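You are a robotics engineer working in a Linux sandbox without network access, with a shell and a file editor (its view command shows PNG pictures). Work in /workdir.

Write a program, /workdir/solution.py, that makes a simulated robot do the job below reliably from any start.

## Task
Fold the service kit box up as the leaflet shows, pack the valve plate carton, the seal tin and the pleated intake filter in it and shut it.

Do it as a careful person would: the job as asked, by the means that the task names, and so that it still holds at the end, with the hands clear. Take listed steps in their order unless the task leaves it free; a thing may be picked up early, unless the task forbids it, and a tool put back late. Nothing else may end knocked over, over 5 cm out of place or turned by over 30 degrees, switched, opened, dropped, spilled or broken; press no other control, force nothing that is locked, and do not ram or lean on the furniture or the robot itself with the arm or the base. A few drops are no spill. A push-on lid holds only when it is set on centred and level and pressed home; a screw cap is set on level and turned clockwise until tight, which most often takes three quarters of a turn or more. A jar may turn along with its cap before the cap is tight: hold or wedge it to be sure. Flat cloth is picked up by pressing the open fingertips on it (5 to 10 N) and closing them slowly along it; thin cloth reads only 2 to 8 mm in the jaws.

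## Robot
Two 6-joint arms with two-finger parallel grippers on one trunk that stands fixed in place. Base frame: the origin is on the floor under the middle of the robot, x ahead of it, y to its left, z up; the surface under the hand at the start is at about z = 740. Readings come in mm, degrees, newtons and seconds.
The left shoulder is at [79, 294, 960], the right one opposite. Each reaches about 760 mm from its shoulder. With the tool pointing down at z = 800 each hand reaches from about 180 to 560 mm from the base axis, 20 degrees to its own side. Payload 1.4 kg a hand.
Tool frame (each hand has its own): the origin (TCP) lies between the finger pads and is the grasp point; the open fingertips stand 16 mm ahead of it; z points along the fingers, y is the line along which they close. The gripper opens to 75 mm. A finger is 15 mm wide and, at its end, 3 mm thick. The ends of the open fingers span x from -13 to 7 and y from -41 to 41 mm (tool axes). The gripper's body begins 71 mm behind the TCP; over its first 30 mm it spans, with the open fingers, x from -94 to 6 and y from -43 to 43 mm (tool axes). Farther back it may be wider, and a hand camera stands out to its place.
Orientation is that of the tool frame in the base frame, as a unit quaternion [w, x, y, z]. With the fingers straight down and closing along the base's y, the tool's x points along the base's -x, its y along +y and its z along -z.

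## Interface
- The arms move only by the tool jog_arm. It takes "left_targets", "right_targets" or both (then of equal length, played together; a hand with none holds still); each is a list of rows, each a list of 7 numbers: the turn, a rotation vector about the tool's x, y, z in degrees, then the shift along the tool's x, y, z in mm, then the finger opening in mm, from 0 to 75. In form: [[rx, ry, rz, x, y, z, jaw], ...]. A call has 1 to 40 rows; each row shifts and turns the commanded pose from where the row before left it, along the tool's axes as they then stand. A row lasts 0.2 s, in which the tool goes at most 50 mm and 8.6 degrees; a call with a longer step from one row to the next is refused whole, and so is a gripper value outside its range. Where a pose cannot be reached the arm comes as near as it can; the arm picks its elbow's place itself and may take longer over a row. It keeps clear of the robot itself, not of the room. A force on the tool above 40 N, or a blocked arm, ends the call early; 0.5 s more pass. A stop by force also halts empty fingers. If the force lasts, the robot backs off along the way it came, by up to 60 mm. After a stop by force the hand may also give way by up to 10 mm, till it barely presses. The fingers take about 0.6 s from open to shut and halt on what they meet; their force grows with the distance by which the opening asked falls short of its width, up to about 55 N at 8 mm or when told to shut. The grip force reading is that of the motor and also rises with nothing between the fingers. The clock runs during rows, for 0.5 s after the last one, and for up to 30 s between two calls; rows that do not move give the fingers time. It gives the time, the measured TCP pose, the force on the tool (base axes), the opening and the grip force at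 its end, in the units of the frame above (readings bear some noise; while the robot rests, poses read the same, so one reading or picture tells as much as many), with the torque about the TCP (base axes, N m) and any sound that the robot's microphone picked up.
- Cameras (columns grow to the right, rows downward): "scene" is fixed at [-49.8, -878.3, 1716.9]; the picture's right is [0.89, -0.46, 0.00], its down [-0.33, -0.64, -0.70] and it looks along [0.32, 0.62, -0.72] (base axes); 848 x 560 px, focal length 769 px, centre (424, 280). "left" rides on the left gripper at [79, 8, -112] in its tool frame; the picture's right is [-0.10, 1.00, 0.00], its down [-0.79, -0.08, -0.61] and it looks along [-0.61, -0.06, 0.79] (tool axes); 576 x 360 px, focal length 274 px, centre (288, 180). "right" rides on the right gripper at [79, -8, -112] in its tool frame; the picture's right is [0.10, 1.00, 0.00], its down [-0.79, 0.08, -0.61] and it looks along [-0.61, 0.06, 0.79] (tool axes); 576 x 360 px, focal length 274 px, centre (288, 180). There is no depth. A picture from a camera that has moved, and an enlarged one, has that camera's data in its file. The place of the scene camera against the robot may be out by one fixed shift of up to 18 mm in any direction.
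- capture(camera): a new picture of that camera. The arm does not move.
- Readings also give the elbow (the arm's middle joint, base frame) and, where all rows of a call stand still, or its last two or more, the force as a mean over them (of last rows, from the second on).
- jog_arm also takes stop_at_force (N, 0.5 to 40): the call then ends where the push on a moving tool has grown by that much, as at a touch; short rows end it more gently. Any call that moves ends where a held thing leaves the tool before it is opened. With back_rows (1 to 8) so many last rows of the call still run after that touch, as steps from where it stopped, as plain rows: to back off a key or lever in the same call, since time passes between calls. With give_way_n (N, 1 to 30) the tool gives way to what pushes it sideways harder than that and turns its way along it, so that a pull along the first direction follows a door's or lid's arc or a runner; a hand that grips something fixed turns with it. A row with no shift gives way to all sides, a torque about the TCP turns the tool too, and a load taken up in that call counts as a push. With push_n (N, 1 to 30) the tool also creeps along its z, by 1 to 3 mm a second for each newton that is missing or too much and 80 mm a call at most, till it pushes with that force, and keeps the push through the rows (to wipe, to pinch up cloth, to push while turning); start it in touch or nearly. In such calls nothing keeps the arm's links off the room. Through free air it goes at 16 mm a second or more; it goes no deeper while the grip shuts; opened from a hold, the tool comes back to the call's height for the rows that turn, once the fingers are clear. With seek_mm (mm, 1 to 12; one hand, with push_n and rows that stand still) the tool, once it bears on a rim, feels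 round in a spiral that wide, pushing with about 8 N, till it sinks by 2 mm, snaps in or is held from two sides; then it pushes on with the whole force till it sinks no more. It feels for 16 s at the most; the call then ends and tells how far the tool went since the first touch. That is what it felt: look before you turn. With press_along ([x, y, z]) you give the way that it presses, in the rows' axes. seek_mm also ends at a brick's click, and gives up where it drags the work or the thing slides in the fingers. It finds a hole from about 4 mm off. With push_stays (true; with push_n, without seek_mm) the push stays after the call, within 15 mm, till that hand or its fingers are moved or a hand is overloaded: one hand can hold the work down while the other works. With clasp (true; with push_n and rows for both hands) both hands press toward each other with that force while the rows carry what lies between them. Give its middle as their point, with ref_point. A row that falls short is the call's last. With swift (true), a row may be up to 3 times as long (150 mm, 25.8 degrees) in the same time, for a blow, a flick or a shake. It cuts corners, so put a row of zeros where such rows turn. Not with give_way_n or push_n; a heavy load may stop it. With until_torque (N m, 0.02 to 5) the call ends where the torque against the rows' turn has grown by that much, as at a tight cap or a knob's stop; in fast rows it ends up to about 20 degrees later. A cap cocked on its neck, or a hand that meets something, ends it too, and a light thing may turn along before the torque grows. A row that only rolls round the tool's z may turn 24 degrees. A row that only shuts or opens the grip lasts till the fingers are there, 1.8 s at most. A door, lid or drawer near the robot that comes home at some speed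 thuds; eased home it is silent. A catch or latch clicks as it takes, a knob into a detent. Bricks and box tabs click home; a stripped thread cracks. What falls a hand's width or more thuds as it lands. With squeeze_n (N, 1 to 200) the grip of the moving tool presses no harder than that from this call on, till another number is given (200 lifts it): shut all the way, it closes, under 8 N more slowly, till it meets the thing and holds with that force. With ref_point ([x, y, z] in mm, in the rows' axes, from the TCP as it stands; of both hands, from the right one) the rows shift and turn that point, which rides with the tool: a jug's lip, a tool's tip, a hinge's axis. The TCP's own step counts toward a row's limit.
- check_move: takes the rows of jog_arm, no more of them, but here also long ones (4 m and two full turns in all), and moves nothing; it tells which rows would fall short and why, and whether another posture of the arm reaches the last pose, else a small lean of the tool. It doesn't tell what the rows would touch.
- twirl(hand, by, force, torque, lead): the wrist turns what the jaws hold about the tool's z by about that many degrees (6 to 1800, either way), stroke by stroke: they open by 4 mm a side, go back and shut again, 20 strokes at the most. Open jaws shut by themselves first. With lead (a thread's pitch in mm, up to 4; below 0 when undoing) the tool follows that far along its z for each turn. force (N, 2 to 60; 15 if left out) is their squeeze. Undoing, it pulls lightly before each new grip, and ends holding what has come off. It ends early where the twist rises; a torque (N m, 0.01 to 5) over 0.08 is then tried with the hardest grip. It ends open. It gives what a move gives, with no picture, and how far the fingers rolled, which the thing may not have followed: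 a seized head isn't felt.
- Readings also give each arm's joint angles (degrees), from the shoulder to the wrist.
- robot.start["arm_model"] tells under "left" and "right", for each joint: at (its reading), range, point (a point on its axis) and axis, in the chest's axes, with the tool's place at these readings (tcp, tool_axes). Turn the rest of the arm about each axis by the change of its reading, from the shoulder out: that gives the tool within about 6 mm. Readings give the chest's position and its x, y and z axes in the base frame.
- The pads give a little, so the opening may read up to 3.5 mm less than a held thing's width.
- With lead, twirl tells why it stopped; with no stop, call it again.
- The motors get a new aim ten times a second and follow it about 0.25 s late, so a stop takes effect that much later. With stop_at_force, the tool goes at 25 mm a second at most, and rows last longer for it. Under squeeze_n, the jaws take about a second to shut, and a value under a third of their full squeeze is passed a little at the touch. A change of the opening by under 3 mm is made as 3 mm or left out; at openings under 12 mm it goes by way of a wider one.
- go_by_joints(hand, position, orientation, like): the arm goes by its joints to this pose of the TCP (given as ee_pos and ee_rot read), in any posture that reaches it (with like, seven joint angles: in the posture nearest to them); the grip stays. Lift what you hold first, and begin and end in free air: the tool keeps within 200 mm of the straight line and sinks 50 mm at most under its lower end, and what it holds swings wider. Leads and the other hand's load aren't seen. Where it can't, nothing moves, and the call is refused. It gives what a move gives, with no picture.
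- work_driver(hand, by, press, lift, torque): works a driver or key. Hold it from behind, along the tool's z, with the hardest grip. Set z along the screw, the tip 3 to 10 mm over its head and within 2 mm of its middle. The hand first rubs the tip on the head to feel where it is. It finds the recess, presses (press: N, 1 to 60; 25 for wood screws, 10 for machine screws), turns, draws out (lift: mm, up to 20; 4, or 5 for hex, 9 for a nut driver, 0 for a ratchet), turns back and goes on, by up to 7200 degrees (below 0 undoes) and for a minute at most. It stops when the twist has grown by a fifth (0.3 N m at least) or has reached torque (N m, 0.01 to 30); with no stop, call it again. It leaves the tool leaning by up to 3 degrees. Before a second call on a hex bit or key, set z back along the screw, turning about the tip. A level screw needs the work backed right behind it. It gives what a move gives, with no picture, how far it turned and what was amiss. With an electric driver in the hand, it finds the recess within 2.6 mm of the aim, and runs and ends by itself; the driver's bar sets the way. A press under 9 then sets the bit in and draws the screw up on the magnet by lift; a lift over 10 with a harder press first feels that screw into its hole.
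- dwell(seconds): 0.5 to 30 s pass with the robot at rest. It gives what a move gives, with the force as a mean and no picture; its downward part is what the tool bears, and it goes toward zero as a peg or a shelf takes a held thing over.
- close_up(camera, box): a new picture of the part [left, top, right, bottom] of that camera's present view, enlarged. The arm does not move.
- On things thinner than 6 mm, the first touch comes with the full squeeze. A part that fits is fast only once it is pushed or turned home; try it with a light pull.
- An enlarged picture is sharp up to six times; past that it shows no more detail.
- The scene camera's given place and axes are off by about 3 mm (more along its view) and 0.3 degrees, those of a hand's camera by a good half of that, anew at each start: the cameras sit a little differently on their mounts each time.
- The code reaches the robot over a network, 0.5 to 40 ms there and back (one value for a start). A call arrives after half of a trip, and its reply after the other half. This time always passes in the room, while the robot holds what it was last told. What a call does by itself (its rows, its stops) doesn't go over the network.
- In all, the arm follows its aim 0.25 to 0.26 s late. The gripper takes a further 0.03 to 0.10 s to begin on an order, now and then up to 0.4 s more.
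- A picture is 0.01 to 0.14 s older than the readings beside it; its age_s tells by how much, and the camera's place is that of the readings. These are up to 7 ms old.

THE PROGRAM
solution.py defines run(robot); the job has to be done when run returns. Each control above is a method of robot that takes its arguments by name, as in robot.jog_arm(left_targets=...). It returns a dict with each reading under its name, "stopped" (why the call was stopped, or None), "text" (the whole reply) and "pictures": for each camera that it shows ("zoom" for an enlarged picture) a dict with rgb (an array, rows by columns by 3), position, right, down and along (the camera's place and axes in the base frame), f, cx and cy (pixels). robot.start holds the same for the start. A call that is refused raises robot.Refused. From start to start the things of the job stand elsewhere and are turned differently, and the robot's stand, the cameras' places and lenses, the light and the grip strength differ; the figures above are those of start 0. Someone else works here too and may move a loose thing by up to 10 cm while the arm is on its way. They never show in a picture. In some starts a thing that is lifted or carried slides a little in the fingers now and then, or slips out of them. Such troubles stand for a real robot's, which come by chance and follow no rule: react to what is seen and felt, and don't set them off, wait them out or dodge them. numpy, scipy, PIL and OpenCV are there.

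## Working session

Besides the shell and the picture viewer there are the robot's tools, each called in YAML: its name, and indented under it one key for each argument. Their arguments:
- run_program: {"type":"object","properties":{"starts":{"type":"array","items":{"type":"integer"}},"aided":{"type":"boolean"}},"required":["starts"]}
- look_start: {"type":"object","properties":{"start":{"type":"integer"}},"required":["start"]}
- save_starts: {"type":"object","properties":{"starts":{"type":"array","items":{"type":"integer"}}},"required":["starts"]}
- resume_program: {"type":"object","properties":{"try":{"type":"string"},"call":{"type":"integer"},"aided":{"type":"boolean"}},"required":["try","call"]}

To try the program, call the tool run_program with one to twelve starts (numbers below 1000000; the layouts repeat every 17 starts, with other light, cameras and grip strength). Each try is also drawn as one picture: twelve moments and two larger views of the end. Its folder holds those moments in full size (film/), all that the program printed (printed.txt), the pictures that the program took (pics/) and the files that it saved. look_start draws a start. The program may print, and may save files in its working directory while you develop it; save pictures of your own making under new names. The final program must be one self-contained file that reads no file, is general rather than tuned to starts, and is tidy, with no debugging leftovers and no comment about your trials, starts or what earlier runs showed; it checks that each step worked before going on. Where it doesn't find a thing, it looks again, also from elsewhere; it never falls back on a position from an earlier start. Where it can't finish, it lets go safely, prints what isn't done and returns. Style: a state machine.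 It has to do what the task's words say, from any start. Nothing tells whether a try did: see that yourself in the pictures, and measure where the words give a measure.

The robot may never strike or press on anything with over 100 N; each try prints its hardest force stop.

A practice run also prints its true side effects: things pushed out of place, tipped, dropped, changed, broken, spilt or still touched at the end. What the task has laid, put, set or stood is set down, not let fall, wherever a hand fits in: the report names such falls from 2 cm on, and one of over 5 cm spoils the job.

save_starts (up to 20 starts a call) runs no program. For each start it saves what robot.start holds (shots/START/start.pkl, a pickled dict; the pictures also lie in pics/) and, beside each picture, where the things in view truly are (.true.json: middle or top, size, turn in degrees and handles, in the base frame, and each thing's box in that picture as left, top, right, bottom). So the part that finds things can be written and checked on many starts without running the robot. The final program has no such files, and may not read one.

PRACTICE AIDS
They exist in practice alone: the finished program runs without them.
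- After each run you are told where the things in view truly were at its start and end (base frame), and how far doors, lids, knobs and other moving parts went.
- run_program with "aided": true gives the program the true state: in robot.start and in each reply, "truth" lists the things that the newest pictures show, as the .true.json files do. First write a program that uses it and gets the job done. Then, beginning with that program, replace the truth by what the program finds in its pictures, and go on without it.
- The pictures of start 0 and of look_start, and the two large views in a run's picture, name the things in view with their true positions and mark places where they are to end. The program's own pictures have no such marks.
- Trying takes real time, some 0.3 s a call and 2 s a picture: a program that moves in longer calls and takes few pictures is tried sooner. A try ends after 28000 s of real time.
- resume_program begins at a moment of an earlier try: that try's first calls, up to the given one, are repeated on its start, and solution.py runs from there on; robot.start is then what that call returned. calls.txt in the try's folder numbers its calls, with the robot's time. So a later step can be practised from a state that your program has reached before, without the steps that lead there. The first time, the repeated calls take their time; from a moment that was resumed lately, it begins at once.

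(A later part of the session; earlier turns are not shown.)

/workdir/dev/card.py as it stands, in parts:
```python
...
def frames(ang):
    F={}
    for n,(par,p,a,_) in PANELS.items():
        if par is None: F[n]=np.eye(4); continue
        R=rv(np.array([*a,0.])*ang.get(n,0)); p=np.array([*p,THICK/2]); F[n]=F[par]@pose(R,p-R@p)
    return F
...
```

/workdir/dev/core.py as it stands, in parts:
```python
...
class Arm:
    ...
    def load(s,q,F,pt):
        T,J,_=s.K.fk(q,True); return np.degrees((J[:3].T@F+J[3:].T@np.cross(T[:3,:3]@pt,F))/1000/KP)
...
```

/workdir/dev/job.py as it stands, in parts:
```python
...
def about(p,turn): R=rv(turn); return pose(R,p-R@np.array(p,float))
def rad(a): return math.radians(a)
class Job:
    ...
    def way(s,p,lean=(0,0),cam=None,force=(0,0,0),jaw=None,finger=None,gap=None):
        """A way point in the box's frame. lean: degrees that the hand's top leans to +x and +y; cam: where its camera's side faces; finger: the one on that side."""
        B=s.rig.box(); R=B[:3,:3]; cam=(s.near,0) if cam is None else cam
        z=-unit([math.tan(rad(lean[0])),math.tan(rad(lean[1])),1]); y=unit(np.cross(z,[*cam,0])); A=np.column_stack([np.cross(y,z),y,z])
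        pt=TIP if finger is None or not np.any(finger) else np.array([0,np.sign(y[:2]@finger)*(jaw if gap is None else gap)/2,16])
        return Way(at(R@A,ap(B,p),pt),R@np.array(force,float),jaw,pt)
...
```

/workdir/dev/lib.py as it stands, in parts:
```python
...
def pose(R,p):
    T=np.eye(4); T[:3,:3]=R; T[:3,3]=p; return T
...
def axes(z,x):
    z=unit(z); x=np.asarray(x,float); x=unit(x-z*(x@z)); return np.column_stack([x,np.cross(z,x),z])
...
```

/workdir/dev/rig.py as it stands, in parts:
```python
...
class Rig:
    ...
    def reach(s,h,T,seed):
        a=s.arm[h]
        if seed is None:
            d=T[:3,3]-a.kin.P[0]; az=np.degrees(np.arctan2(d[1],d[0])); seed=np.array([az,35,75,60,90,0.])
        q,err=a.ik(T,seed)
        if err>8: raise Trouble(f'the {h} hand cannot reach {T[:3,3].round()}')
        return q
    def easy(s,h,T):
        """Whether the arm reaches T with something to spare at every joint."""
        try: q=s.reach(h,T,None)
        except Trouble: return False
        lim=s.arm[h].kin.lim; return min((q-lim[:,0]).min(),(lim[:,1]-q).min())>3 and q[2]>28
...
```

```bash
cd /workdir; cat dev/lib.py; echo ------; cat dev/card.py; echo -----; cat dev/dbg.py; echo -----; cat dev/dry.py; echo ----; cat dev/lg.py
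```

```text
import re, numpy as np, pickle, math, time, copy
from scipy.spatial.transform import Rotation as Rot
np.set_printoptions(precision=1,suppress=True,linewidth=160)
def unit(v): v=np.asarray(v,float); return v/np.linalg.norm(v)
def rv(v): return Rot.from_rotvec(np.radians(v)).as_matrix()
def tov(R): return np.degrees(Rot.from_matrix(R).as_rotvec())
def pose(R,p):
    T=np.eye(4); T[:3,:3]=R; T[:3,3]=p; return T
def inv(T): return pose(T[:3,:3].T,-T[:3,:3].T@T[:3,3])
def ap(T,p): return np.asarray(p,float)@T[:3,:3].T+T[:3,3]
def axes(z,x):
    z=unit(z); x=np.asarray(x,float); x=unit(x-z*(x@z)); return np.column_stack([x,np.cross(z,x),z])
def reading(r,h):
    w,x,y,z=r[h+'_ee_rot']; return pose(Rot.from_quat([x,y,z,w]).as_matrix(),r[h+'_ee_pos'])
def lerp(A,B,t): return pose(A[:3,:3]@rv(t*tov(A[:3,:3].T@B[:3,:3])),A[:3,3]+t*(B[:3,3]-A[:3,3]))
def at(R,tip,off=(0,0,16)): return pose(R,np.asarray(tip,float)-R@np.asarray(off,float))
def shift(T,d): return pose(T[:3,:3],T[:3,3]+d)
IDX=[0,1,3,4,5,6]
class Kin:
    def __init__(s,start,h):
        m=start['arm_model'][h]; c=np.array(start['chest position'])
        s.q0=np.array(m['at'])[IDX]; s.P=np.array(m['point'])[IDX]+c
        s.A=np.array([unit(m['axis'][i]) for i in IDX]); s.lim=np.array(m['range'])[IDX]
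        s.T0=pose(Rot.from_matrix(np.array(m['tool_axes']).T).as_matrix(),np.array(m['tcp'])+c)
    def fk(s,q,jac=False):
        M=np.eye(4); P=[];A=[]
        for i in range(6):
            P.append(ap(M,s.P[i])); A.append(M[:3,:3]@s.A[i])
            a=s.A[i]; t=math.radians(q[i]-s.q0[i]); K=np.array([[0,-a[2],a[1]],[a[2],0,-a[0]],[-a[1],a[0],0]])
            R=np.eye(3)+math.sin(t)*K+(1-math.cos(t))*K@K
            M=M@pose(R,s.P[i]-R@s.P[i])
        T=M@s.T0
        if not jac: return T
        P=np.array(P);A=np.array(A)
        return T,np.vstack([np.cross(A,T[:3,3]-P).T,A.T]),P
    def ik(s,T,q=None,n=40,slack=0):
        q=np.array(s.q0 if q is None else q,float)
        for i in range(n):
            F,J,_=s.fk(q,True); e=np.r_[T[:3,3]-F[:3,3],200*np.radians(tov(T[:3,:3]@F[:3,:3].T))]
            if np.linalg.norm(e)<0.05: break
            J=J*np.array([1,1,1,200,200,200])[:,None]
            d=np.degrees(np.linalg.solve(J.T@J+100*np.eye(6),J.T@e)); d*=min(1,20/abs(d).max())
            q=np.clip(q+d,s.lim[:,0]+slack,s.lim[:,1]+slack)
        return q,np.linalg.norm(e)
H=('left','right')
class Bot:
    def __init__(s,robot,cmd=None):
        s.r=robot; s.last=robot.start; s.log=[]
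        s.cmd={h:reading(robot.start,h) for h in H} if cmd is None else cmd
        s.jaw={h:75. if robot.start[h+'_finger_gap']>70 else robot.start[h+'_finger_gap'] for h in H}
        s.truth={}; s.note(robot.start,'start',None)
    def note(s,r,what,arg):
        for t in r.get('truth',[]): s.truth[t['name'].replace('service kit box ','')]=t
        s.log.append((what,arg,{k:v for k,v in r.items() if k not in('pictures',)},{h:s.cmd[h].copy() for h in H}))
        if 'left_ee_pos' in r: s.last=r
        return r
    def save(s): pickle.dump(s.log,open('log.pkl','wb'))
    def T(s,h): return reading(s.last,h)
    def F(s,h): return np.array(s.last[h+'_force'])
    def q(s,h): return np.array(s.last[h+'_joint angles'])[IDX]
    def go(s,left=None,right=None,v=25,w=7,jaw=None,hold=0,**kw):
        W={h:([p] if isinstance(p,np.ndarray) else list(p)) for h,p in (('left',left),('right',right)) if p is not None}
        jaw=jaw or {}
        for h in jaw: W.setdefault(h,[s.cmd[h]])
        n=max(len(p) for p in W.values()); path={h:[] for h in W}; cur={h:s.cmd[h] for h in W}
        for i in range(n):
            nxt={h:W[h][min(i,len(W[h])-1)] for h in W}
            k=max(1,*[math.ceil(max(np.linalg.norm(nxt[h][:3,3]-cur[h][:3,3])/v,np.linalg.norm(tov(cur[h][:3,:3].T@nxt[h][:3,:3]))/w)-1e-6) for h in W])
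            for h in W: path[h]+=[lerp(cur[h],nxt[h],(j+1)/k) for j in range(k)]
            cur=nxt
        for h in W: path[h]+=[cur[h]]*hold
        s.jaw.update(jaw); N=len(next(iter(path.values())))
        for a in range(0,N,40):
            rows={}
            for h in W:
                rr=[]
                for T in path[h][a:a+40]:
                    D=inv(s.cmd[h])@T; rr.append([*map(float,tov(D[:3,:3])),*map(float,D[:3,3]),float(s.jaw[h])]); s.cmd[h]=T
                rows[h+'_targets']=rr
            r=s.r.jog_arm(**rows,**kw); s.note(r,'jog',(rows,kw))
            if r['stopped']:
                print('STOPPED',r['stopped'])
                for h in W: s.cmd[h]=s.T(h)
                break
            m=re.findall(r'(left|right) hand out of reach.*?row (\d+)(.*)',r['text'])
            if m:
                print('SHORT',m); k=min(int(x[1]) for x in m)
                for h in W: s.cmd[h]=path[h][a+k-1]
                break
        return r
    def snap(s,cam,box=None,name=None):
        r=s.r.capture(camera=cam) if box is None else s.r.close_up(camera=cam,box=[int(b) for b in box])
        s.note(r,'pic',(cam,box)); return next(iter(r['pictures'].values()))
    def zoom(s,p,half=120,cam='scene'):
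        c=s.r.start['pictures'][cam] if not hasattr(s,'scene') else s.scene
        u=proj(c,p); k=half*c['f']/np.linalg.norm(np.array(p)-c['position'])
        x=np.clip(u[0],k*1.5,848-k*1.5); y=np.clip(u[1],k,560-k)
        return s.snap(cam,[x-k*1.5,y-k,x+k*1.5,y+k])
    def box(s):
        t=s.truth['service kit box']; return pose(rv([0,0,t['yaw']]),[t['centre'][0],t['centre'][1],740.])
    def angles(s): return ' '.join(f"{''.join(w[0] for w in n.split()) if ' ' in n else n}={t['now']:.0f}" for n,t in sorted(s.truth.items()) if 'now' in t and abs(t['now'])>0.6)
    def show(s,tag,h):
        t=s.truth.get('service kit box',{}); B=s.box() if t else np.eye(4); T=s.T(h)
        print(f"{tag:8s} n={len(s.log)-1} tip",ap(inv(B),ap(T,[0,0,16])),'cmd-read',B[:3,:3].T@(ap(s.cmd[h],[0,0,16])-ap(T,[0,0,16])),'F',B[:3,:3].T@s.F(h),'gap',s.last[h+'_finger_gap'],'box',t.get('centre'),t.get('yaw'),t.get('tilt'),s.angles())
def proj(c,p):
    d=np.asarray(p,float)-c['position']; z=d@c['along']
    return np.stack([c['cx']+c['f']*(d@c['right'])/z,c['cy']+c['f']*(d@c['down'])/z],-1)
------
from lib import *
import cv2
THICK=3.0
def mirror(half): return half+[(-x,y) for x,y in half[::-1]]
def flip(p): return [(-x,y) for x,y in p[::-1]]
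SIDE=[(86.5,-68.2),(135,-68.2),(135,68.2),(86.5,68.2)]
FEAR=[(90,-68.2),(90,-127),(123.3,-127),(133.2,-107.2),(133.2,-68.2)]
BEAR=[(90,68.2),(133.2,68.2),(133.2,105),(123.3,124.8),(90,124.8)]
WING=[(82,127),(91,128.7),(98.5,134),(106.5,143),(114.5,155),(122.3,171),(122.3,232.3),(82,248)]
# name: parent, point on crease, axis, outline (counter-clockwise, flat blank)
PANELS={
 'base':(None,(0,0),(1,0),mirror([(86.5,-71.6),(86.5,71.6)])),
 'front':('base',(0,-71.6),(-1,0),mirror([(87.8,-119.6),(87.8,-71.6)])),
 'top':('front',(0,-119.6),(-1,0),mirror([(84.5,-126.6),(84.5,-119.6)])),
 'inner':('top',(0,-126.6),(-1,0),mirror([(30,-172),(32,-175),(63,-175),(65,-172),(81,-172),(84.3,-126.6)])),
 'back':('base',(0,71.6),(1,0),mirror([(87,71.6),(87,120.5)])),
 'lid':('back',(0,119.7),(1,0),mirror([(83,119.7),(83,254.5)])),
 'flap':('lid',(0,252.4),(1,0),mirror([(78,252.4),(65.6,294.2)])),
 'side+':('base',(86.5,0),(0,-1),SIDE),'side-':('base',(-86.5,0),(0,1),flip(SIDE)),
 'fear+':('side+',(111,-68.2),(-1,0),FEAR),'fear-':('side-',(-111,-68.2),(-1,0),flip(FEAR)),
 'bear+':('side+',(111,68.2),(1,0),BEAR),'bear-':('side-',(-111,68.2),(1,0),flip(BEAR)),
 'wing+':('lid',(82,186),(0,-1),WING),'wing-':('lid',(-82,186),(0,1),flip(WING))}
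TRUE={'front':'front wall','top':'wall top','inner':'inner wall','back':'back wall','lid':'lid','flap':'lid flap','side+':'right side','side-':'left side','fear+':'right front ear','fear-':'left front ear','bear+':'right back ear','bear-':'left back ear','wing+':'right lid wing','wing-':'left lid wing'}
def frames(ang):
    F={}
    for n,(par,p,a,_) in PANELS.items():
        if par is None: F[n]=np.eye(4); continue
        R=rv(np.array([*a,0.])*ang.get(n,0)); p=np.array([*p,THICK/2]); F[n]=F[par]@pose(R,p-R@p)
    return F
def _samples():
    S={}
    for n,(_,_,_,poly) in PANELS.items():
        poly=np.array(poly,float); P=[];D=[]
        for a,b in zip(poly,np.roll(poly,-1,0)):
            L=np.linalg.norm(b-a); k=int(L/4)
            for i in range(k): P.append(a+(b-a)*(i+.5)/k); D.append((b-a)/L)
        S[n]=np.c_[P,np.zeros(len(P))],np.c_[D,np.zeros(len(P))]
    return S
SAMPLES=_samples()
def campose(c): return pose(Rot.from_matrix(np.column_stack([c['right'],c['down'],c['along']])).as_matrix(),c['position'])
def pix(c,P): z=np.maximum(P[...,2:],5); return P[...,:2]/z*c['f']+[c['cx']-.5,c['cy']-.5]
def mask(c,M,ang,names=PANELS):
    F=frames(ang); m=np.zeros(c['rgb'].shape[:2],'u1')
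    for n in names:
        poly=np.array(PANELS[n][3],float); T=M@F[n]
        q=[np.round(np.clip(pix(c,ap(T,np.c_[poly,np.full(len(poly),z)])),-4000,4000)*16).astype('i4') for z in (0,THICK)]
        for a in q: cv2.fillPoly(m,[a],255,shift=4)
        for i in range(len(poly)): cv2.fillConvexPoly(m,np.array([q[0][i-1],q[0][i],q[1][i],q[1][i-1]]),255,shift=4)
    return m
def look_up(im,u):
    u=np.asarray(u,'f4'); sh=u.shape[:-1]; u=u.reshape(len(u),-1,2)
    return cv2.remap(im,u[...,0],u[...,1],cv2.INTER_LINEAR,borderMode=cv2.BORDER_CONSTANT).reshape(sh)
def colours(c):
    if 'mat' not in c:
        im=cv2.GaussianBlur(c['rgb'].astype('f4'),(0,0),.8); r,g,b=im.transpose(2,0,1); s=r+g+b+15
        gr=(g-r)/s; rb=(r-b)/s
        c['mat']=np.clip((gr-.015)/.08,0,1)
        c['card']=np.clip((-gr-.02)/.03,0,1)*np.clip((rb-.07)/.04,0,1)
        c['gr']=g-r
    return c['mat'],c['card']
def outline(c,M,ang):
    """model edge points on the silhouette: panel names, local points, pixels, outward normals"""
    F=frames(ang); m=mask(c,M,ang); N=[];P=[];U=[];V=[]
    for n,(p,d) in SAMPLES.items():
        T=M@F[n]; lo,hi=pix(c,ap(T,p)),pix(c,ap(T,p+[0,0,THICK])); t=pix(c,ap(T,p+d))-lo
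        t/=np.linalg.norm(t,axis=1,keepdims=True)+1e-9; nr=np.c_[t[:,1],-t[:,0]]
        for sg in (1,-1):
            v=sg*nr; up=((hi-lo)*v).sum(1)>0; u=np.where(up[:,None],hi,lo)
            ok=(look_up(m,u+2*v)<60)&(look_up(m,u+4*v)<60)&(look_up(m,u-1.5*v)>128)&(ap(T,p)[:,2]>20)
            ok&=(u>3).all(1)&(u<np.array(m.shape[::-1])-4).all(1)
            N+=[n]*ok.sum(); P.append((p+up[:,None]*[0,0,THICK])[ok]); U.append(u[ok]); V.append(v[ok])
    return np.array(N),np.vstack(P),np.vstack(U),np.vstack(V)
def seek_edges(c,U,V,reach):
    mat,card=colours(c); k=4; s=np.arange(-reach-k-3,reach+k+1,1.0); u=U[:,None]+s[None,:,None]*V[:,None]
    A,C=look_up(mat,u),look_up(card,u); cs=lambda X:np.c_[np.zeros(len(X)),np.cumsum(X,1)]
    A,C=cs(A),cs(C); i=np.arange(k+3,len(s)-k+1)
    sc=((A[:,i+k]-A[:,i])-(A[:,i]-A[:,i-k]))/k
    sc=sc*np.clip((C[:,i]-C[:,i-k-3])/2.5,0,1); off=s[i]-.5
    j=(sc-.25*np.abs(off)/reach).argmax(1); good=sc[np.arange(len(U)),j]>.5; d=off[j]
    t=np.arange(-3,3.1,.5); G=look_up(c['gr'],U[:,None]+(d[:,None]+t)[...,None]*V[:,None])
    g=np.maximum(np.diff(G,axis=1),0)**2+1e-9
    return d+(g*(t[1:]-.25)).sum(1)/g.sum(1),good
PIV=np.array([0,0,150.])
def nudge(x): R=rv(x[:3]); return pose(R,PIV-R@PIV+x[3:6])
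def nudge_of(D): return np.r_[tov(D[:3,:3]),ap(D,PIV)-PIV]
def fit(c,M0,ang,free=None,prior=np.diag([16.]*3+[100.]*3),reaches=(30,18,10,6,4,3)):
    """M: box frame -> camera frame. prior: camera turn (deg) / shift (mm) about M0"""
    free=free or {}; names=list(free); a0=np.array([ang.get(n,0.) for n in names]); ang=dict(ang)
    S=np.diag(np.r_[np.zeros(6),[free[n]**2 for n in names]]); S[:6,:6]=prior; W=np.linalg.inv(S); x=np.zeros(len(S))
    def state(x): return nudge(x)@M0,{**ang,**dict(zip(names,a0+x[6:]))}
    for reach in reaches:
        M,an=state(x); N,P,U,V=outline(c,M,an)
        if len(N)<10: return M,an,0,99,S
        d,good=seek_edges(c,U,V,reach); N,P,U,V,d=N[good],P[good],U[good],V[good],d[good]
        if len(N)<10: return M,an,0,99,S
        tgt=U+d[:,None]*V; groups=[(n,N==n) for n in set(N)]
        def res(x):
            M,an=state(x); F=frames(an); Q=np.zeros_like(P)
            for n,k in groups: Q[k]=ap(M@F[n],P[k])
            return ((pix(c,Q)-tgt)*V).sum(1)
        for it in range(3):
            r=res(x); J=np.array([(res(x+.01*e)-r)/.01 for e in np.eye(len(x))]).T
            s=max(.6,reach/5); w=1/(1+(r/s)**2)/(3*s)**2
            Hs=J.T@(w[:,None]*J)+W; x=x-np.linalg.solve(Hs,J.T@(w*r)+W@x)
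    r=res(x); M,an=state(x)
    return M,an,int((abs(r)<1.5).sum()),float(np.median(abs(r))),np.linalg.inv(Hs)
def draw(c,M,ang,k=1,col=(255,255,0)):
    im=cv2.resize((255*(c['rgb']/255.)**.7).astype('u1'),None,fx=k,fy=k,interpolation=cv2.INTER_CUBIC); F=frames(ang)
    for n,v in PANELS.items():
        p=np.array(v[3],float); u=(pix(c,ap(M@F[n],np.c_[p,np.full(len(p),THICK)]))+.5)*k-.5
        cv2.polylines(im,[np.round(np.clip(u,-4000,4000)*16).astype('i4')],True,col,1,cv2.LINE_AA,4)
    return im
-----
# development wrapper: logs, truth, resume
from job import *
import traceback
SHOWN={}; MARGIN=[False]; VERB=[False]
class DevRig(Rig):
    def __init__(s,robot):
        s.n=0; s.truth={}; s.snaps={}; s.log=[]; s.job=None; s.scene={k:v for k,v in robot.start['pictures'].get('scene',{}).items() if k!='rgb'}
        super().__init__(robot); s.take(robot.start); s.picno=0
    def take(s,r):
        for t in r.get('truth',[]): s.truth[t['name'].replace('service kit box ','')]=t
    def keep(s):
        skip=('robot','snaps','log','last','job','rig')
        s.snaps[s.n]=pickle.dumps([{k:v for k,v in o.__dict__.items() if k not in skip} for o in (s,s.job)])
    def call(s,name,**kw):
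        if s.n not in s.snaps: s.keep()
        r=super().call(name,**kw); s.n+=1; s.take(r)
        s.log.append((s.n,name,kw,{k:v for k,v in r.items() if k!='pictures'},{h:dict(q=a.q.copy(),want=a.want.copy(),off=a.off.copy()) for h,a in s.arm.items()}))
        odd=[l for l in r['text'].split('\n') if l and name in('jog_arm','dwell') and not re.match(r'(left|right)(_| joints allow)|chest|clock|stops so',l)]
        if odd: print('TEXT',s.n,odd)
        return r
    def play(s,*a,**k):
        try: return super().play(*a,**k)
        finally: s.keep()
    def see(s,h,c=None,free=None):
        c=s.picture(h) if c is None else c
        pickle.dump(dict(c={k:v for k,v in c.items()},x=s.x.copy(),P=s.P.copy(),ang=dict(s.ang),free=free,true=s.tang(),box=s.truth.get('service kit box'),arm=s.arm[h],h=h),open(f'see_{s.n:03d}.pkl','wb'))
        ok=super().see(h,c,free); s.keep()
        if not ok or VERB[0]: print('  see',s.n,*s.fitted,'B',s.x[24:],'' if ok else 'FAILED')
        return ok
    def tang(s): return {k:s.truth[n]['now'] for k,n in TRUE.items() if n in s.truth}
    def zoom(s,p,half=100):
        c=s.scene; p=ap(s.box(),p); u=proj(c,p); k=half*c['f']/np.linalg.norm(p-c['position'])
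        x=np.clip(u[0],k*1.5,848-k*1.5); y=np.clip(u[1],k,560-k)
        s.call('close_up',camera='scene',box=[int(b) for b in (x-k*1.5,y-k,x+k*1.5,y+k)])
    def margin(s,h):
        o=''; a=s.arm[h]; d=ap(s.arm[H[1-H.index(h)]].cmd,[-43,0,-150])-ap(a.cmd,[-43,0,-150])
        for tag,v in (('arm',unit(d*[1,1,0])),('body',np.array([-1.,0,0]))):
            if tag=='body' and a.cmd[0,3]>380 or tag=='arm' and np.linalg.norm(d)>300: continue
            t=s.call('check_move',**{h+'_targets':[[0,0,0,*map(float,a.cmd[:3,:3].T@v*5),float(a.jaw)]]*8})['text']; m=re.search(r'row (\d+): the arm would',t)
            if m: o+=f' !{tag}{5*int(m[1])-5}'
        return o
    def show(s,tag,*hs):
        t=s.truth.get('service kit box',{}); B=s.box(); o=f'{tag} #{s.n}'
        for h in hs:
            a=s.arm[h]; p=ap(a.now(),a.pt); o+=f" {h[0]}{ap(inv(B),p).round().astype(int)} e{(B[:3,:3].T@(p-ap(a.aim(),a.pt))).round().astype(int)} ff{(B[:3,:3].T@a.force).round().astype(int)} g{s.gap(h):.0f}"+(s.margin(h) if MARGIN[0] else '')
        print(o,'|',*[int(v) for v in t.get('centre',[])],t.get('yaw'),' '.join(f'{k}={v:.0f}' for k,v in s.tang().items() if abs(v-SHOWN.get(k,0))>1.5))
        SHOWN.update({k:v for k,v in s.tang().items() if abs(v-SHOWN.get(k,0))>1.5})
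def develop(robot,main,run=None,call=None):
    g=DevRig(robot); job=Job(g); g.job=job
    if not run:
        t=g.truth['service kit box']; g.x[24:]=[*t['centre'][:2],t['yaw']]; g.P[24:,24:]=np.diag([1,1,.2]); job.orient()
        for h in H: g.see(h,robot.start['pictures'][h])
    else:
        snaps=pickle.load(open(glob.glob(f'/workdir/runs/{run}_*/snaps.pkl')[0],'rb')); a,b=pickle.loads(snaps[call])
        g.__dict__.update(a); job.__dict__.update(b); g.snaps={k:v for k,v in snaps.items() if k<=call}; g.take(robot.start)
    if type(robot).__name__=='Fake': robot.bind(g)
    try: main(job,g)
    except Trouble as e: print('TROUBLE',e); g.show('end',*H)
    except Exception: traceback.print_exc(file=sys.stdout)
    g.keep(); pickle.dump(g.snaps,open('snaps.pkl','wb')); pickle.dump(g.log,open('log.pkl','wb'))
import glob,sys
def retry(j,h,f,*a,**k):
    for i in range(4):
        try: return f(h,*a,**k)
        except Trouble as e: print('TROUBLE',e); j.go(h,j.rise(h,40,75),squeeze_n=200)
    raise Trouble('gave up')
-----
# dry run of solution.py on ideal kinematics: catches code errors, reach and arm-arm guard trouble
import sys; sys.path.insert(0,'/workdir/dev')
import dbg,os
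from dbg import *
class Fake:
    def __init__(s,st):
        s.start=pickle.load(open(f'/workdir/shots/{st}/start.pkl','rb')); s.t=0; s.g=None; s.warned=set()
        s.start['truth']=json.load(open(f'/workdir/shots/{st}/pics/000_scene.true.json'))['things']
    def bind(s,g): s.g=g; s.T={h:g.arm[h].cmd.copy() for h in H}; s.q={h:g.arm[h].q.copy() for h in H}; s.jaw={h:g.arm[h].jaw for h in H}
    def reply(s):
        r={'text':'','stopped':None,'clock':s.t,'pictures':{}}
        for h in H:
            x,y,z,w=Rot.from_matrix(s.T[h][:3,:3]).as_quat(); q=np.zeros(7); q[IDX]=s.q[h]
            r.update({h+'_ee_pos':s.T[h][:3,3],h+'_ee_rot':[w,x,y,z],h+'_joint angles':q,h+'_force':np.zeros(3),h+'_finger_gap':s.jaw[h] or 55,h+'_finger_force':0})
        return r
    def jog_arm(s,left_targets=None,right_targets=None,**kw):
        R={h:r for h,r in zip(H,(left_targets,right_targets)) if r}; worst={}
        for i in range(len(next(iter(R.values())))):
            for h,rows in R.items():
                r=rows[i]; s.T[h]=s.T[h]@pose(rv(r[:3]),r[3:6]); s.jaw[h]=r[6]; k=s.g.arm[h].kin; s.q[h],e=k.ik(s.T[h],s.q[h])
                m=np.minimum(s.q[h]-k.lim[:,0],k.lim[:,1]-s.q[h])
                if m.min()<4: worst[h+' limit']=(int(m.argmin())+1,s.q[h].round())
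                if s.q[h][2]<30: worst[h+' stretched']=s.q[h].round()
                for p in ([-43,0,-170],[-43,0,-100],[79,0,-112],[-43,0,-240]):
                    P=ap(s.T[h],p)
                    if P[0]<158+45 and 825-45<P[2]<870+45 and abs(P[1])<470: worst[h+' plate']=P.round()
            d=min(np.linalg.norm(ap(s.T['left'],[-43.6,0,-a])-ap(s.T['right'],[-43.6,0,-b])) for a in (170,240) for b in (170,240))
            if d<150: worst['guard']=min(round(d),worst.get('guard',999))
            s.t+=.2
        s.t+=.5
        if worst: print('   !!',s.g.n+1,worst)
        return s.reply()
    def dwell(s,seconds): s.t+=seconds; return s.reply()
    def capture(s,camera): r=s.reply(); r['pictures'][camera]=None; return r
    def close_up(s,**k): return s.reply()
import json
if __name__=='__main__':
    os.makedirs('/tmp/dry',exist_ok=True); os.chdir('/tmp/dry'); dbg.DRY=True
    DevRig.see=lambda s,*a,**k:True
    if len(sys.argv)<3: DevRig.show=lambda s,*a:None
    Job.check=lambda s,ok,why:None
    ns={}; exec(open('/workdir/solution.py').read(),ns); f=Fake(sys.argv[1] if len(sys.argv)>1 else 6); ns['run'](f); print('dry time',round(f.t),'calls',f.g.n)
----
import sys; sys.path.insert(0,'/workdir/dev')
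from dbg import *
run,h,a,b=sys.argv[1],sys.argv[2],int(sys.argv[3]),int(sys.argv[4]); names=sys.argv[5:]
d=glob.glob(f'/workdir/runs/{run}_*')[0]; L=pickle.load(open(d+'/log.pkl','rb')); S=pickle.load(open(d+'/snaps.pkl','rb')); tr={}
for n,name,kw,r,ar in L:
    for t in r.get('truth',[]): tr[t['name'].replace('service kit box ','')]=t
    if not a<=n<=b or 'clock' not in r: continue
    st=pickle.loads(S[n])[0]; A=st['arm'][h]; x=st['x']; B=pose(rv([0,0,x[26]]),[x[24],x[25],740]); T=inv(B)@A.now(); gp=r[h+'_finger_gap']; t=tr['service kit box']
    print(n,f"t{r['clock']:.0f}",ap(T,[0,gp/2,16]),ap(T,[0,-gp/2,16]),'z',(T[:3,2]*57).round()[:2],'g',gp,r[h+'_finger_force'],'F',(B[:3,:3].T@r[h+'_force']).round(),t['centre'][:2],t['yaw'],*[tr[TRUE[k]]['now'] for k in names])
```

resume_program:
  try: "053_start6"
  call: 242
  aided: true

```text
start 6: the program ran to its end; ended at 431 s after 51 calls; force stops 0; side effects: none; picture: runs/054_start6/film.png
truly, at the start (base frame, mm): service kit box middle [384.0, -87.0, 741.0], turned 168.0 degrees; valve plate carton middle [414.0, -471.0, 749.0], turned 103.0 degrees; service kit box inside top [383.0, -89.0, 743.0], turned 168.0 degrees; seal tin middle [338.0, 272.0, 750.0], turned 96.0 degrees; pleated intake filter middle [457.0, 211.0, 751.0], turned 125.0 degrees; service kit box lid middle [345.0, -270.0, 741.0], turned to 0.0 degrees (shut 90.0, open 0.0); service kit box back wall middle [364.0, -181.0, 741.0], turned to -0.0 degrees (shut 90.0, open 0.0); service kit box right front ear middle [295.0, 31.0, 741.0], turned to -0.0 degrees (shut 90.0, open 0.0); service kit box right lid wing middle [247.0, -252.0, 741.0], turned to 0.0 degrees (shut 90.0, open 0.0); service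 kit box right back ear middle [256.0, -158.0, 741.0], turned to 0.0 degrees (shut 90.0, open 0.0); service kit box inner wall middle [414.0, 60.0, 741.0], turned to 0.0 degrees (shut 90.0, open 0.0); service kit box wall top middle [409.0, 33.0, 741.0], turned to -0.0 degrees (shut 90.0, open 0.0); service kit box lid flap middle [328.0, -354.0, 741.0], turned to 0.0 degrees (shut 90.0, open 0.0); service kit box left lid wing middle [443.0, -293.0, 741.0], turned to 0.0 degrees (shut 90.0, open 0.0); service kit box front wall middle [403.0, 7.0, 741.0], turned to -0.0 degrees (shut 90.0, open 0.0); service kit box left back ear middle [472.0, -203.0, 741.0], turned to 0.0 degrees (shut 90.0, open 0.0)
truly, at the end (base frame, mm): service kit box middle [371.0, 35.0, 742.0], turned 180.0 degrees; valve plate carton middle [414.0, -471.0, 749.0], turned 103.0 degrees; service kit box inside top [371.0, 33.0, 743.0], turned 180.0 degrees; seal tin middle [338.0, 272.0, 750.0], turned 96.0 degrees; pleated intake filter middle [457.0, 211.0, 751.0], turned 125.0 degrees; service kit box right lid wing middle [271.0, -154.0, 742.0], turned to 1.5 degrees (shut 90.0, open 0.0); service kit box wall top middle [371.0, 104.0, 790.0], turned to 83.8 degrees (shut 90.0, open 0.0); service kit box inner wall middle [371.0, 100.0, 767.0], turned to 95.3 degrees (shut 90.0, open 0.0); service kit box front wall middle [371.0, 107.0, 766.0], turned to 89.4 degrees (shut 90.0, open 0.0); service kit box left front ear middle [429.0, 104.0, 766.0], turned to 89.6 degrees (shut 90.0, open 0.0); service kit box lid middle [371.0, -151.0, 741.0], turned to 0.1 degrees (shut 90.0, open 0.0); service kit box right back ear middle [310.0, -39.0, 766.0], turned to 77.6 degrees (shut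 90.0, open 0.0); service kit box left side middle [458.0, 35.0, 766.0], turned to 88.9 degrees (shut 90.0, open 0.0); service kit box lid flap middle [371.0, -237.0, 742.0], turned to 0.3 degrees (shut 90.0, open 0.0); service kit box right side middle [284.0, 35.0, 766.0], turned to 88.9 degrees (shut 90.0, open 0.0); service kit box back wall middle [371.0, -61.0, 742.0], turned to -0.1 degrees (shut 90.0, open 0.0)
truly, parts that move: service kit box lid turns from 90 (shut) to 0 (open) degrees: 0 at the start, -0.1 to 0.3 on the way, 0.1 at the end; service kit box back wall turns from 90 (shut) to 0 (open) degrees: -0 at the start, -0.4 to 0.2 on the way, -0.1 at the end; service kit box right front ear turns from 90 (shut) to 0 (open) degrees: -0 at the start, -0 to 89.6 on the way, 89.6 at the end; service kit box right lid wing turns from 90 (shut) to 0 (open) degrees: 0 at the start, 0 to 12 on the way, 1.5 at the end; service kit box right back ear turns from 90 (shut) to 0 (open) degrees: 0 at the start, 0 to 77.7 on the way, 77.6 at the end; service kit box inner wall turns from 90 (shut) to 0 (open) degrees: 0 at the start, 0 to 99.7 on the way, 95.3 at the end; service kit box wall top turns from 90 (shut) to 0 (open) degrees: -0 at the start, -0 to 84.2 on the way, 83.8 at the end; service kit box lid flap turns from 90 (shut) to 0 (open) degrees: 0 at the start, 0 to 0.3 on the way, 0.3 at the end
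  see 245 right 123 0.14 [ 0.3  0.4  0.1  4.5 -0.2  0.2] {'bear+': 79, 'bear-': 79} B [370.9  37.5 179.7] 
 |69/4/0 |58/0/0 |56/1/3 #254 r[ 66 199   2] e[ 1 -1 -1] ff[ -2   0 -22] g56 | 372 34 742 180.0 front=89 top=84 inner=95 side+=89 side-=89 fear+=90 fear-=90 bear+=78 bear-=77 wing+=3
TROUBLE slipped
  see 259 right 120 0.11 [ 0.  -0.1  0.1  0.9  0.4  0.2] {'bear+': 79, 'bear-': 79, 'wing+': 1} B [370.6  37.6 179.5] 
 |69/2/2 |58/0/1 |56/5/4 #265 r[ 65 199   2] e[ 0 -1 -1] ff[ -2   0 -22] g56 | 372 35 742 180.0 
TROUBLE slipped
  see 270 right 120 0.11 [ 0.  -0.  -0.   0.4  0.5  0.4] {'bear+': 79, 'bear-': 79, 'wing+': 0} B [370.3  38.2 179.4] 
 |69/3/2 |58/0/1 |57/13/1 |55/13/7 |51/8/12 |46/0/0 #279 r[ 70 200   3] e[-4  0  0] ff[ -2   0 -22] g46 | 372 35 742 180.0 wing+=0
TROUBLE slipped
  see 284 right 122 0.12 [ 0.   0.1 -0.2 -0.1 -0.2 -0. ] {'bear+': 79, 'bear-': 79, 'wing+': 0} B [369.8  38.4 179.6] 
 |69/6/0 |58/0/0 |55/1/3 #291 r[ 66 199   2] e[ 1 -1 -1] ff[ -2   0 -22] g55 | 371 35 742 180.0 wing+=3
TROUBLE slipped
TROUBLE gave up
end #293 l[ -9 -62  88] e[-4  3  8] ff[0 0 0] g75 r[ 94 199  41] e[-3 -1  1] ff[0 0 0] g75 | 371 35 742 180.0 wing+=2
```

```bash
cd /workdir
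git init -q 2>/dev/null; printf 'runs\nshots\nstart*\nv\n__pycache__\n' > .gitignore; git add -A >/dev/null 2>&1; git -c user.name=a -c user.email=a@b commit -qm dev 2>&1 | tail -1
cat > dev/t5.py <<'E'
import sys; sys.path.insert(0,'/workdir/dev')
from dbg import *
class R: start=pickle.load(open('/workdir/shots/6/start.pkl','rb'))
g=Rig(R); j=Job(g); print(g.arm['right'].kin.lim.T)
def on(name,p,along,cam,ang): return g.box()@frames(ang)[name]@at(axes([*along,0],[*cam,0]),[*p,1.5])
def rng(f,A): 
    ok=[a for a in A if g.easy('right',f(a))]; return (ok[0],ok[-1],len(ok)) if ok else None
for box in ((375,35,180),(375,-30,180),(375,100,180),(400,35,160),(400,35,200)):
    g.x[24:]=box; print(box)
    print(' tip',rng(lambda a:g.box()@about([0,71.6,0],[-a,0,0])@inv(g.box())@j.way([0,-68,25]).T,range(0,100,5)))
    for al in (35,50):
        o=f' al{al}'
        for sg in (1,-1):
            n='wing'+'+-'[sg<0]
            for cam,tau in ((1,25),(-1,0)):
                o+=f" {n} cam{cam}:{rng(lambda a:on(n,(sg*110,214),(-sg*math.sin(rad(tau)),-math.cos(rad(tau))),(sg*cam,0),{'back':al,n:a}),range(0,145,10))}"
        print(o,'flap',rng(lambda a:on('flap',(30,266),(0,-1),(1,0),{'back':al,'flap':a}),range(0,145,10)))
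E
python dev/t5.py
python - <<'E'
import pickle,glob,numpy as np
L=pickle.load(open(glob.glob('/workdir/runs/042_*')[0]+'/log.pkl','rb'))
for n,name,kw,r,ar in L[:24]:
    h='right' if 'right_targets' in kw else 'left'
    rows=kw.get(h+'_targets',[])
    print(n,name,{k:v for k,v in kw.items() if 'targets' not in k},h,len(rows),[round(x[6]) for x in rows][-3:],np.round(np.sum(rows,0)[:6],1) if rows else '',r.get(h+'_finger_gap'),r.get(h+'_finger_force'))
E
```

```text
bash: line 121: git: command not found
[[-148.  -88.    2.  -88.    2. -118.]
 [ 173.  118.  175.   88.  178.  118.]]
(375, 35, 180)
 tip (5, 85, 17)
 al35 wing+ cam1:(0, 110, 12) wing+ cam-1:(60, 140, 9) wing- cam1:(60, 140, 9) wing- cam-1:(0, 120, 13) flap (0, 90, 10)
 al50 wing+ cam1:(0, 90, 10) wing+ cam-1:(40, 140, 11) wing- cam1:(80, 140, 7) wing- cam-1:(0, 130, 14) flap (0, 60, 7)
(375, -30, 180)
 tip (0, 85, 18)
 al35 wing+ cam1:(0, 140, 15) wing+ cam-1:(80, 140, 7) wing- cam1:(50, 140, 10) wing- cam-1:(0, 100, 11) flap (0, 100, 11)
 al50 wing+ cam1:(0, 110, 12) wing+ cam-1:(60, 140, 9) wing- cam1:(70, 140, 8) wing- cam-1:(0, 120, 13) flap (0, 80, 9)
(375, 100, 180)
 tip (20, 85, 14)
 al35 wing+ cam1:(0, 80, 9) wing+ cam-1:(30, 140, 12) wing- cam1:(80, 140, 7) wing- cam-1:(0, 130, 14) flap (0, 80, 9)
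 al50 wing+ cam1:(0, 70, 8) wing+ cam-1:(20, 140, 13) wing- cam1:(90, 140, 6) wing- cam-1:(0, 140, 15) flap (0, 50, 6)
(400, 35, 160)
 tip (10, 80, 15)
 al35 wing+ cam1:None wing+ cam-1:(60, 140, 9) wing- cam1:(100, 140, 5) wing- cam-1:(0, 140, 15) flap (0, 80, 9)
 al50 wing+ cam1:(0, 40, 5) wing+ cam-1:(0, 140, 15) wing- cam1:(110, 140, 4) wing- cam-1:(0, 140, 15) flap (0, 60, 7)
(400, 35, 200)
 tip (10, 75, 14)
 al35 wing+ cam1:(0, 130, 14) wing+ cam-1:(100, 140, 5) wing- cam1:(100, 140, 5) wing- cam-1:None flap (20, 100, 9)
 al50 wing+ cam1:(0, 130, 14) wing+ cam-1:(80, 140, 7) wing- cam1:(100, 140, 5) wing- cam-1:(110, 110, 1) flap (0, 70, 8)
73 jog_arm {} right 1 [75] [0. 0. 0. 0. 0. 0.] 74.7 0.1
74 jog_arm {} right 10 [75, 75, 75] [  5.4  18.    0.3  -6.1 216.2  80.7] 74.7 0.2
75 capture {'camera': 'right'} left 0 []  None None
76 jog_arm {} right 3 [75, 75, 75] [ 0.4 -0.2  0.6  1.1 -3.6 16.3] 74.7 0.1
77 jog_arm {} right 2 [75, 75] [  2.1  -2.4   0.5  -7.4  -9.8 -12.6] 74.7 0.1
78 jog_arm {} right 2 [75, 75] [-1.8  2.  -0.1  4.4  3.9  7.6] 74.7 0.0
79 jog_arm {} right 2 [75, 75] [-0.  -0.  -0.7 -3.2  2.3  0.3] 74.7 0.1
80 jog_arm {} right 4 [75, 75, 75] [-0.9 -0.6 -0.   1.6  5.4 11.5] 74.7 0.1
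81 jog_arm {} right 1 [75] [-1.3 -0.1  0.1  1.6  6.   6.9] 74.7 0.1
82 jog_arm {} right 2 [75, 75] [  3.6  -1.2  -0.4  -5.4 -19.1   7.4] 74.7 0.3
83 jog_arm {'squeeze_n': 10} right 1 [0] [0. 0. 0. 0. 0. 0.] 57.3 7.4
84 jog_arm {} right 3 [0, 0, 0] [-3.2 -1.   0.3 -2.5 12.1 -3. ] 56.1 9.6
85 jog_arm {} right 1 [0] [-0.9 -0.   0.1  1.7  5.5 -0.5] 56.1 9.2
86 jog_arm {} right 1 [0] [-3.3 -0.2 -1.1  0.5 -8.9  3.3] 55.8 8.7
87 jog_arm {} right 1 [0] [-2.6 -0.7 -0.3 -1.8 -8.5 -0.3] 55.8 7.6
88 jog_arm {} right 1 [0] [-2.6 -0.7 -0.4 -1.6 -8.9  0.2] 55.5 5.9
89 jog_arm {} right 1 [0] [-2.6 -0.7 -0.5 -1.2 -9.2  0.8] 52.8 8.7
90 jog_arm {} right 1 [0] [-2.6 -0.7 -0.6 -0.8 -9.4  1.3] 52.5 5.7
91 dwell {'seconds': 1} left 0 []  74.7 0.1
92 jog_arm {'squeeze_n': 200} right 4 [75, 75, 75] [  7.9   3.3   3.5   2.8  49.6 -52.8] 75.0 0.0
93 jog_arm {} right 2 [75, 75] [  0.2  -0.2  -0.   -4.    0.1 -40.9] 75.0 0.1
94 jog_arm {} right 6 [75, 75, 75] [  6.7 -13.2  -1.6  31.6  11.   52.9] 75.0 0.1
95 jog_arm {} left 1 [75] [ 0. -0.  0. -0.  0.  0.] 74.7 0.0
96 jog_arm {} left 12 [75, 75, 75] [  29.     4.9   -2.8  -13.5 -270.3  184.6] 74.7 0.0
```

```bash
cd /workdir; cat > dev/t5.py <<'E'
import sys; sys.path.insert(0,'/workdir/dev')
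from dbg import *
class R: start=pickle.load(open('/workdir/shots/6/start.pkl','rb'))
g=Rig(R); j=Job(g)
def on(name,p,along,cam,ang): return g.box()@frames(ang)[name]@at(axes([*along,0],[*cam,0]),[*p,1.5])
def rng(h,f,A): 
    ok=[a for a in A if g.easy(h,f(a))]; return (ok[0],ok[-1],len(ok)) if ok else None
for box in ((375,35,180),(375,100,180),(390,70,170),(390,70,160),(375,100,170),(400,35,160),(375,35,165)):
    g.x[24:]=box; print(box,' tip',*[(h,rng(h,lambda a:g.box()@about([0,71.6,0],[-a,0,0])@inv(g.box())@j.way([0,-68,25]).T,range(0,100,5))) for h in H])
    for al in (45,55):
        o=f' al{al}'
        for sg in (1,-1):
            n='wing'+'+-'[sg<0]
            o+=f" {n}:{rng('right',lambda a:on(n,(sg*110,214),(0,-1),(-sg,0),{'back':al,n:a}),range(0,145,10))}"
        print(o,'flap L',*[rng('left',lambda a:on('flap',(40*c,266),(0,-1),(c,0),{'back':al,'flap':a}),range(0,145,10)) for c in (1,-1)])
E
python dev/t5.py; ls runs/053_start6/film | head -20
```

```text
(375, 35, 180)  tip ('left', (0, 25, 6)) ('right', (5, 85, 17))
 al45 wing+:(40, 140, 11) wing-:(0, 130, 14) flap L (70, 130, 7) None
 al55 wing+:(30, 140, 12) wing-:(0, 130, 14) flap L (50, 120, 8) None
(375, 100, 180)  tip ('left', (0, 30, 7)) ('right', (20, 85, 14))
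 al45 wing+:(30, 140, 12) wing-:(0, 140, 15) flap L (50, 130, 9) None
 al55 wing+:(20, 140, 13) wing-:(0, 140, 15) flap L (40, 120, 9) None
(390, 70, 170)  tip ('left', (0, 30, 7)) ('right', (15, 85, 15))
 al45 wing+:(10, 140, 14) wing-:(0, 140, 15) flap L (60, 130, 8) None
 al55 wing+:(10, 140, 14) wing-:(0, 140, 15) flap L (50, 120, 8) None
(390, 70, 160)  tip ('left', (0, 35, 8)) ('right', (15, 80, 14))
 al45 wing+:(0, 140, 15) wing-:(0, 140, 15) flap L (50, 130, 9) None
 al55 wing+:(0, 140, 15) wing-:(0, 140, 15) flap L (40, 120, 9) None
(375, 100, 170)  tip ('left', (0, 35, 8)) ('right', (15, 85, 15))
 al45 wing+:(0, 140, 15) wing-:(0, 140, 15) flap L (50, 130, 9) None
 al55 wing+:(0, 140, 15) wing-:(0, 140, 15) flap L (40, 120, 9) None
(400, 35, 160)  tip ('left', (0, 25, 6)) ('right', (10, 80, 15))
 al45 wing+:(10, 140, 14) wing-:(0, 140, 15) flap L (60, 130, 8) None
 al55 wing+:(0, 140, 15) wing-:(0, 140, 15) flap L (50, 120, 8) None
(375, 35, 165)  tip ('left', (0, 30, 7)) ('right', (5, 80, 16))
 al45 wing+:(10, 140, 14) wing-:(0, 140, 15) flap L (60, 130, 8) None
 al55 wing+:(0, 140, 15) wing-:(0, 140, 15) flap L (50, 120, 8) None
00_334s.png
01_352s.png
02_352s.png
03_371s.png
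04_391s.png
05_391s.png
06_418s.png
07_418s.png
08_442s.png
09_466s.png
10_466s.png
11_487s.png
```

```bash
cd /workdir; python - <<'E'
import sys; sys.path.insert(0,'/workdir/dev')
from dbg import *
for run,rg in (('042',range(79,94)),):
  d=glob.glob(f'/workdir/runs/{run}_*')[0]; S=pickle.load(open(d+'/snaps.pkl','rb'))
  for n in rg:
    st=pickle.loads(S[n])[0]; A=st['arm']['right']; x=st['x']; B=pose(rv([0,0,x[26]]),[x[24],x[25],740]); T=inv(B)@A.aim()
    print(n,ap(T,A.pt),A.pt,'tilt',round(-math.degrees(math.asin(T[0,2])),1),B[:3,:3].T@A.force,st['truth'][TRUE['side-']]['now'],st['truth'][TRUE['side+']]['now'])
E
for r in 050 051 052 053; do echo $r; grep -a -A0 '|.*/.*/' runs/${r}_*/printed.txt | cut -c1-150; done
```

```text
79 [66. 40.  9.] [  0.  -37.5  16. ] tilt 4.0 [0. 0. 0.] 79.7 0.2
80 [103.  40.   1.] [ 0.  0. 16.] tilt 4.0 [ 0.  0. -5.] 79.7 0.2
81 [103.  40.   1.] [ 0.  0. 16.] tilt 4.0 [  0.   0. -10.] 79.7 0.2
82 [102.  40.   1.] [ 0.  0. 16.] tilt 4.0 [ -4.   0. -17.] 79.7 0.2
83 [89.2 40.   2.4] [  0.  -17.2  16. ] tilt 3.0 [ -4.   0. -17.] 79.6 0.2
84 [89.2 40.   2.4] [  0.  -17.2  16. ] tilt 3.0 [ -4.   0. -17.] 79.6 0.1
85 [78.9 40.   3. ] [  0.  -28.1  16. ] tilt 3.1 [ -4.   0. -17.] 79.6 0.1
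86 [78.9 40.   3. ] [  0. -28.  16.] tilt -1.3 [ -4.   0. -17.] 79.6 3.7
87 [78.9 40.   3. ] [  0.  -27.8  16. ] tilt -5.6 [ -4.   0. -17.] 79.6 8.9
88 [78.9 40.   3. ] [  0.  -27.6  16. ] tilt -10.0 [ -4.   0. -17.] 79.6 14.5
89 [78.9 40.   3. ] [  0.  -27.4  16. ] tilt -14.3 [ -4.   0. -17.] 79.6 19.2
90 [78.9 40.   3. ] [  0.  -27.2  16. ] tilt -18.7 [ -4.   0. -17.] 79.6 24.7
91 [73.9 40.  25. ] [  0.  -37.5  16. ] tilt -6.0 [0. 0. 0.] 79.6 25.0
92 [73.9 40.  25. ] [  0.  -37.5  16. ] tilt -6.0 [0. 0. 0.] 79.6 7.8
93 [111.2  40.   65. ] [ 0.  0. 16.] tilt -6.0 [0. 0. 0.] 79.6 7.8
050
051
052
053
63 57/18 54/6 52/8 |49/6 |49/6 |49/10 |48/8 |48/7 |48/10 #263 r[ 70 202   3] e[0 2 0] ff[ -4   0 -17] g48 | 373 34 742 180.0 wing+=24
--
58 58/10 |58/10 |58/10 |58/8 |58/6 |9/0 #279 r[-42 196   0] e[22 -4 -3] ff[  4   0 -17] g9 | 372 35 742 180.0 wing+=7 wing-=4
```

```bash
cd /workdir; cat > dev/t5.py <<'E'
import sys; sys.path.insert(0,'/workdir/dev')
from dbg import *
class R: start=pickle.load(open('/workdir/shots/6/start.pkl','rb'))
g=Rig(R); j=Job(g)
def on(name,p,tau,cam,ang): return g.box()@frames(ang)[name]@at(axes([-math.sin(rad(tau)),-math.cos(rad(tau)),0],[cam,0,0]),[*p,1.5])
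def mg(h,Ts):
    o=[]
    for T in Ts:
        try: q=g.reach(h,T,None)
        except Trouble: return 'X'
        lim=g.arm[h].kin.lim+[[0,0],[0,0],[23,0],[0,0],[0,0],[0,0]]; o.append(np.minimum(q-lim[:,0],lim[:,1]-q))
    m=np.min(o,0); return f'{m.min():.0f}J{m.argmin()+1}'
for box in ((375,-40,180),(375,0,180),(375,0,165),(400,0,165),(400,-40,165),(400,0,155),(400,-40,155),(425,-40,155),(425,-40,165),(425,-40,180)):
    g.x[24:]=box; o=f"{box} tip {mg('right',[g.box()@about([0,71.6,0],[-a,0,0])@inv(g.box())@j.way([0,-68,25]).T for a in (0,40,80)])}"
    for sg in (1,-1):
        n='wing'+'+-'[sg<0]
        o+=f" {n} "+' '.join(mg('right',[on(n,(sg*110,214),sg*t,-sg,{'back':48,n:a}) for a in (0,70,135)]) for t in (0,15))
    o+=' flap '+' '.join(mg('right',[on('flap',(30,266),t,1,{'back':al,'flap':a}) for al,a in ((48,0),(5,135),(45,80))]) for t in (0,15,30))
    print(o)
E
python dev/t5.py
```

```text
(375, -40, 180) tip 8J5 wing+ X X wing- X X flap 13J4 29J4 32J5
(375, 0, 180) tip 10J5 wing+ X X wing- X X flap 7J4 23J4 29J3
(375, 0, 165) tip 18J3 wing+ X X wing- 15J6 24J4 flap 2J4 11J4 12J3
(400, 0, 165) tip -11J3 wing+ X X wing- 14J6 19J4 flap 0J4 10J4 16J3
(400, -40, 165) tip 16J5 wing+ X X wing- 5J6 13J4 flap 5J4 16J4 17J3
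(400, 0, 155) tip -11J3 wing+ 3J3 3J3 wing- 29J6 38J4 flap X 4J4 9J3
(400, -40, 155) tip 17J4 wing+ 1J3 X wing- 20J6 31J6 flap 2J4 9J4 9J3
(425, -40, 155) tip 2J3 wing+ 1J6 X wing- 19J6 27J4 flap 0J4 8J4 12J3
(425, -40, 165) tip 2J3 wing+ X X wing- 4J6 6J4 flap 2J4 16J4 21J3
(425, -40, 180) tip 8J5 wing+ X X wing- X X flap 8J4 29J4 33J5
```

```bash
cd /workdir; sed -i '/^for box in/,$d' dev/t5.py; cat >> dev/t5.py <<'E'
for cx in (375,410):
 for cy in (40,90,140):
  for yaw in (170,160,150):
    g.x[24:]=box=(cx,cy,yaw); o=f"{box}"
    for sg in (1,-1):
        n='wing'+'+-'[sg<0]
        o+=f" {n} "+' '.join(mg('right',[on(n,(sg*110,214),sg*t,-sg,{'back':48,n:a}) for a in (0,70,135)]) for t in (-10,0,15))
    o+=' flap '+' '.join(mg('right',[on('flap',(30,266),t,1,{'back':al,'flap':a}) for al,a in ((48,0),(5,135),(45,80))]) for t in (15,30))
    print(o)
E
python dev/t5.py
```

```text
(375, 40, 170) wing+ X X 0J3 wing- 7J6 16J6 20J4 flap 9J4 16J3
(375, 40, 160) wing+ 8J3 5J3 5J3 wing- 24J6 31J6 39J4 flap 2J4 7J4
(375, 40, 150) wing+ 8J3 10J3 17J3 wing- 28J3 30J3 35J3 flap X X
(375, 90, 170) wing+ X 4J6 7J3 wing- 19J6 25J6 26J4 flap 0J4 10J4
(375, 90, 160) wing+ 14J3 12J3 15J3 wing- 35J6 40J6 44J5 flap X 0J4
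(375, 90, 150) wing+ 17J3 20J3 28J3 wing- 30J3 34J3 42J3 flap X X
(375, 140, 170) wing+ 3J6 11J6 16J3 wing- 28J6 33J6 31J4 flap X 0J4
(375, 140, 160) wing+ 22J3 22J3 26J3 wing- 44J6 47J6 45J5 flap X X
(375, 140, 150) wing+ 27J3 31J3 40J3 wing- 36J3 41J3 48J5 flap X X
(410, 40, 170) wing+ X X 2J6 wing- 5J6 14J6 10J4 flap 7J4 21J4
(410, 40, 160) wing+ 1J6 9J3 6J3 wing- 22J6 29J6 34J4 flap 0J4 8J4
(410, 40, 150) wing+ 12J3 12J3 16J3 wing- 35J3 37J3 42J3 flap X X
(410, 90, 170) wing+ X X 10J6 wing- 16J6 23J6 16J4 flap X 11J4
(410, 90, 160) wing+ 11J6 16J3 16J3 wing- 32J6 37J6 41J4 flap X 0J4
(410, 90, 150) wing+ 20J3 21J3 27J3 wing- 38J3 41J3 46J5 flap X X
(410, 140, 170) wing+ X 5J6 15J6 wing- 25J6 30J6 18J3 flap X 0J4
(410, 140, 160) wing+ 17J6 24J6 26J3 wing- 41J6 44J6 42J4 flap X X
(410, 140, 150) wing+ 30J3 32J3 39J3 wing- 42J3 47J3 48J5 flap X X
```

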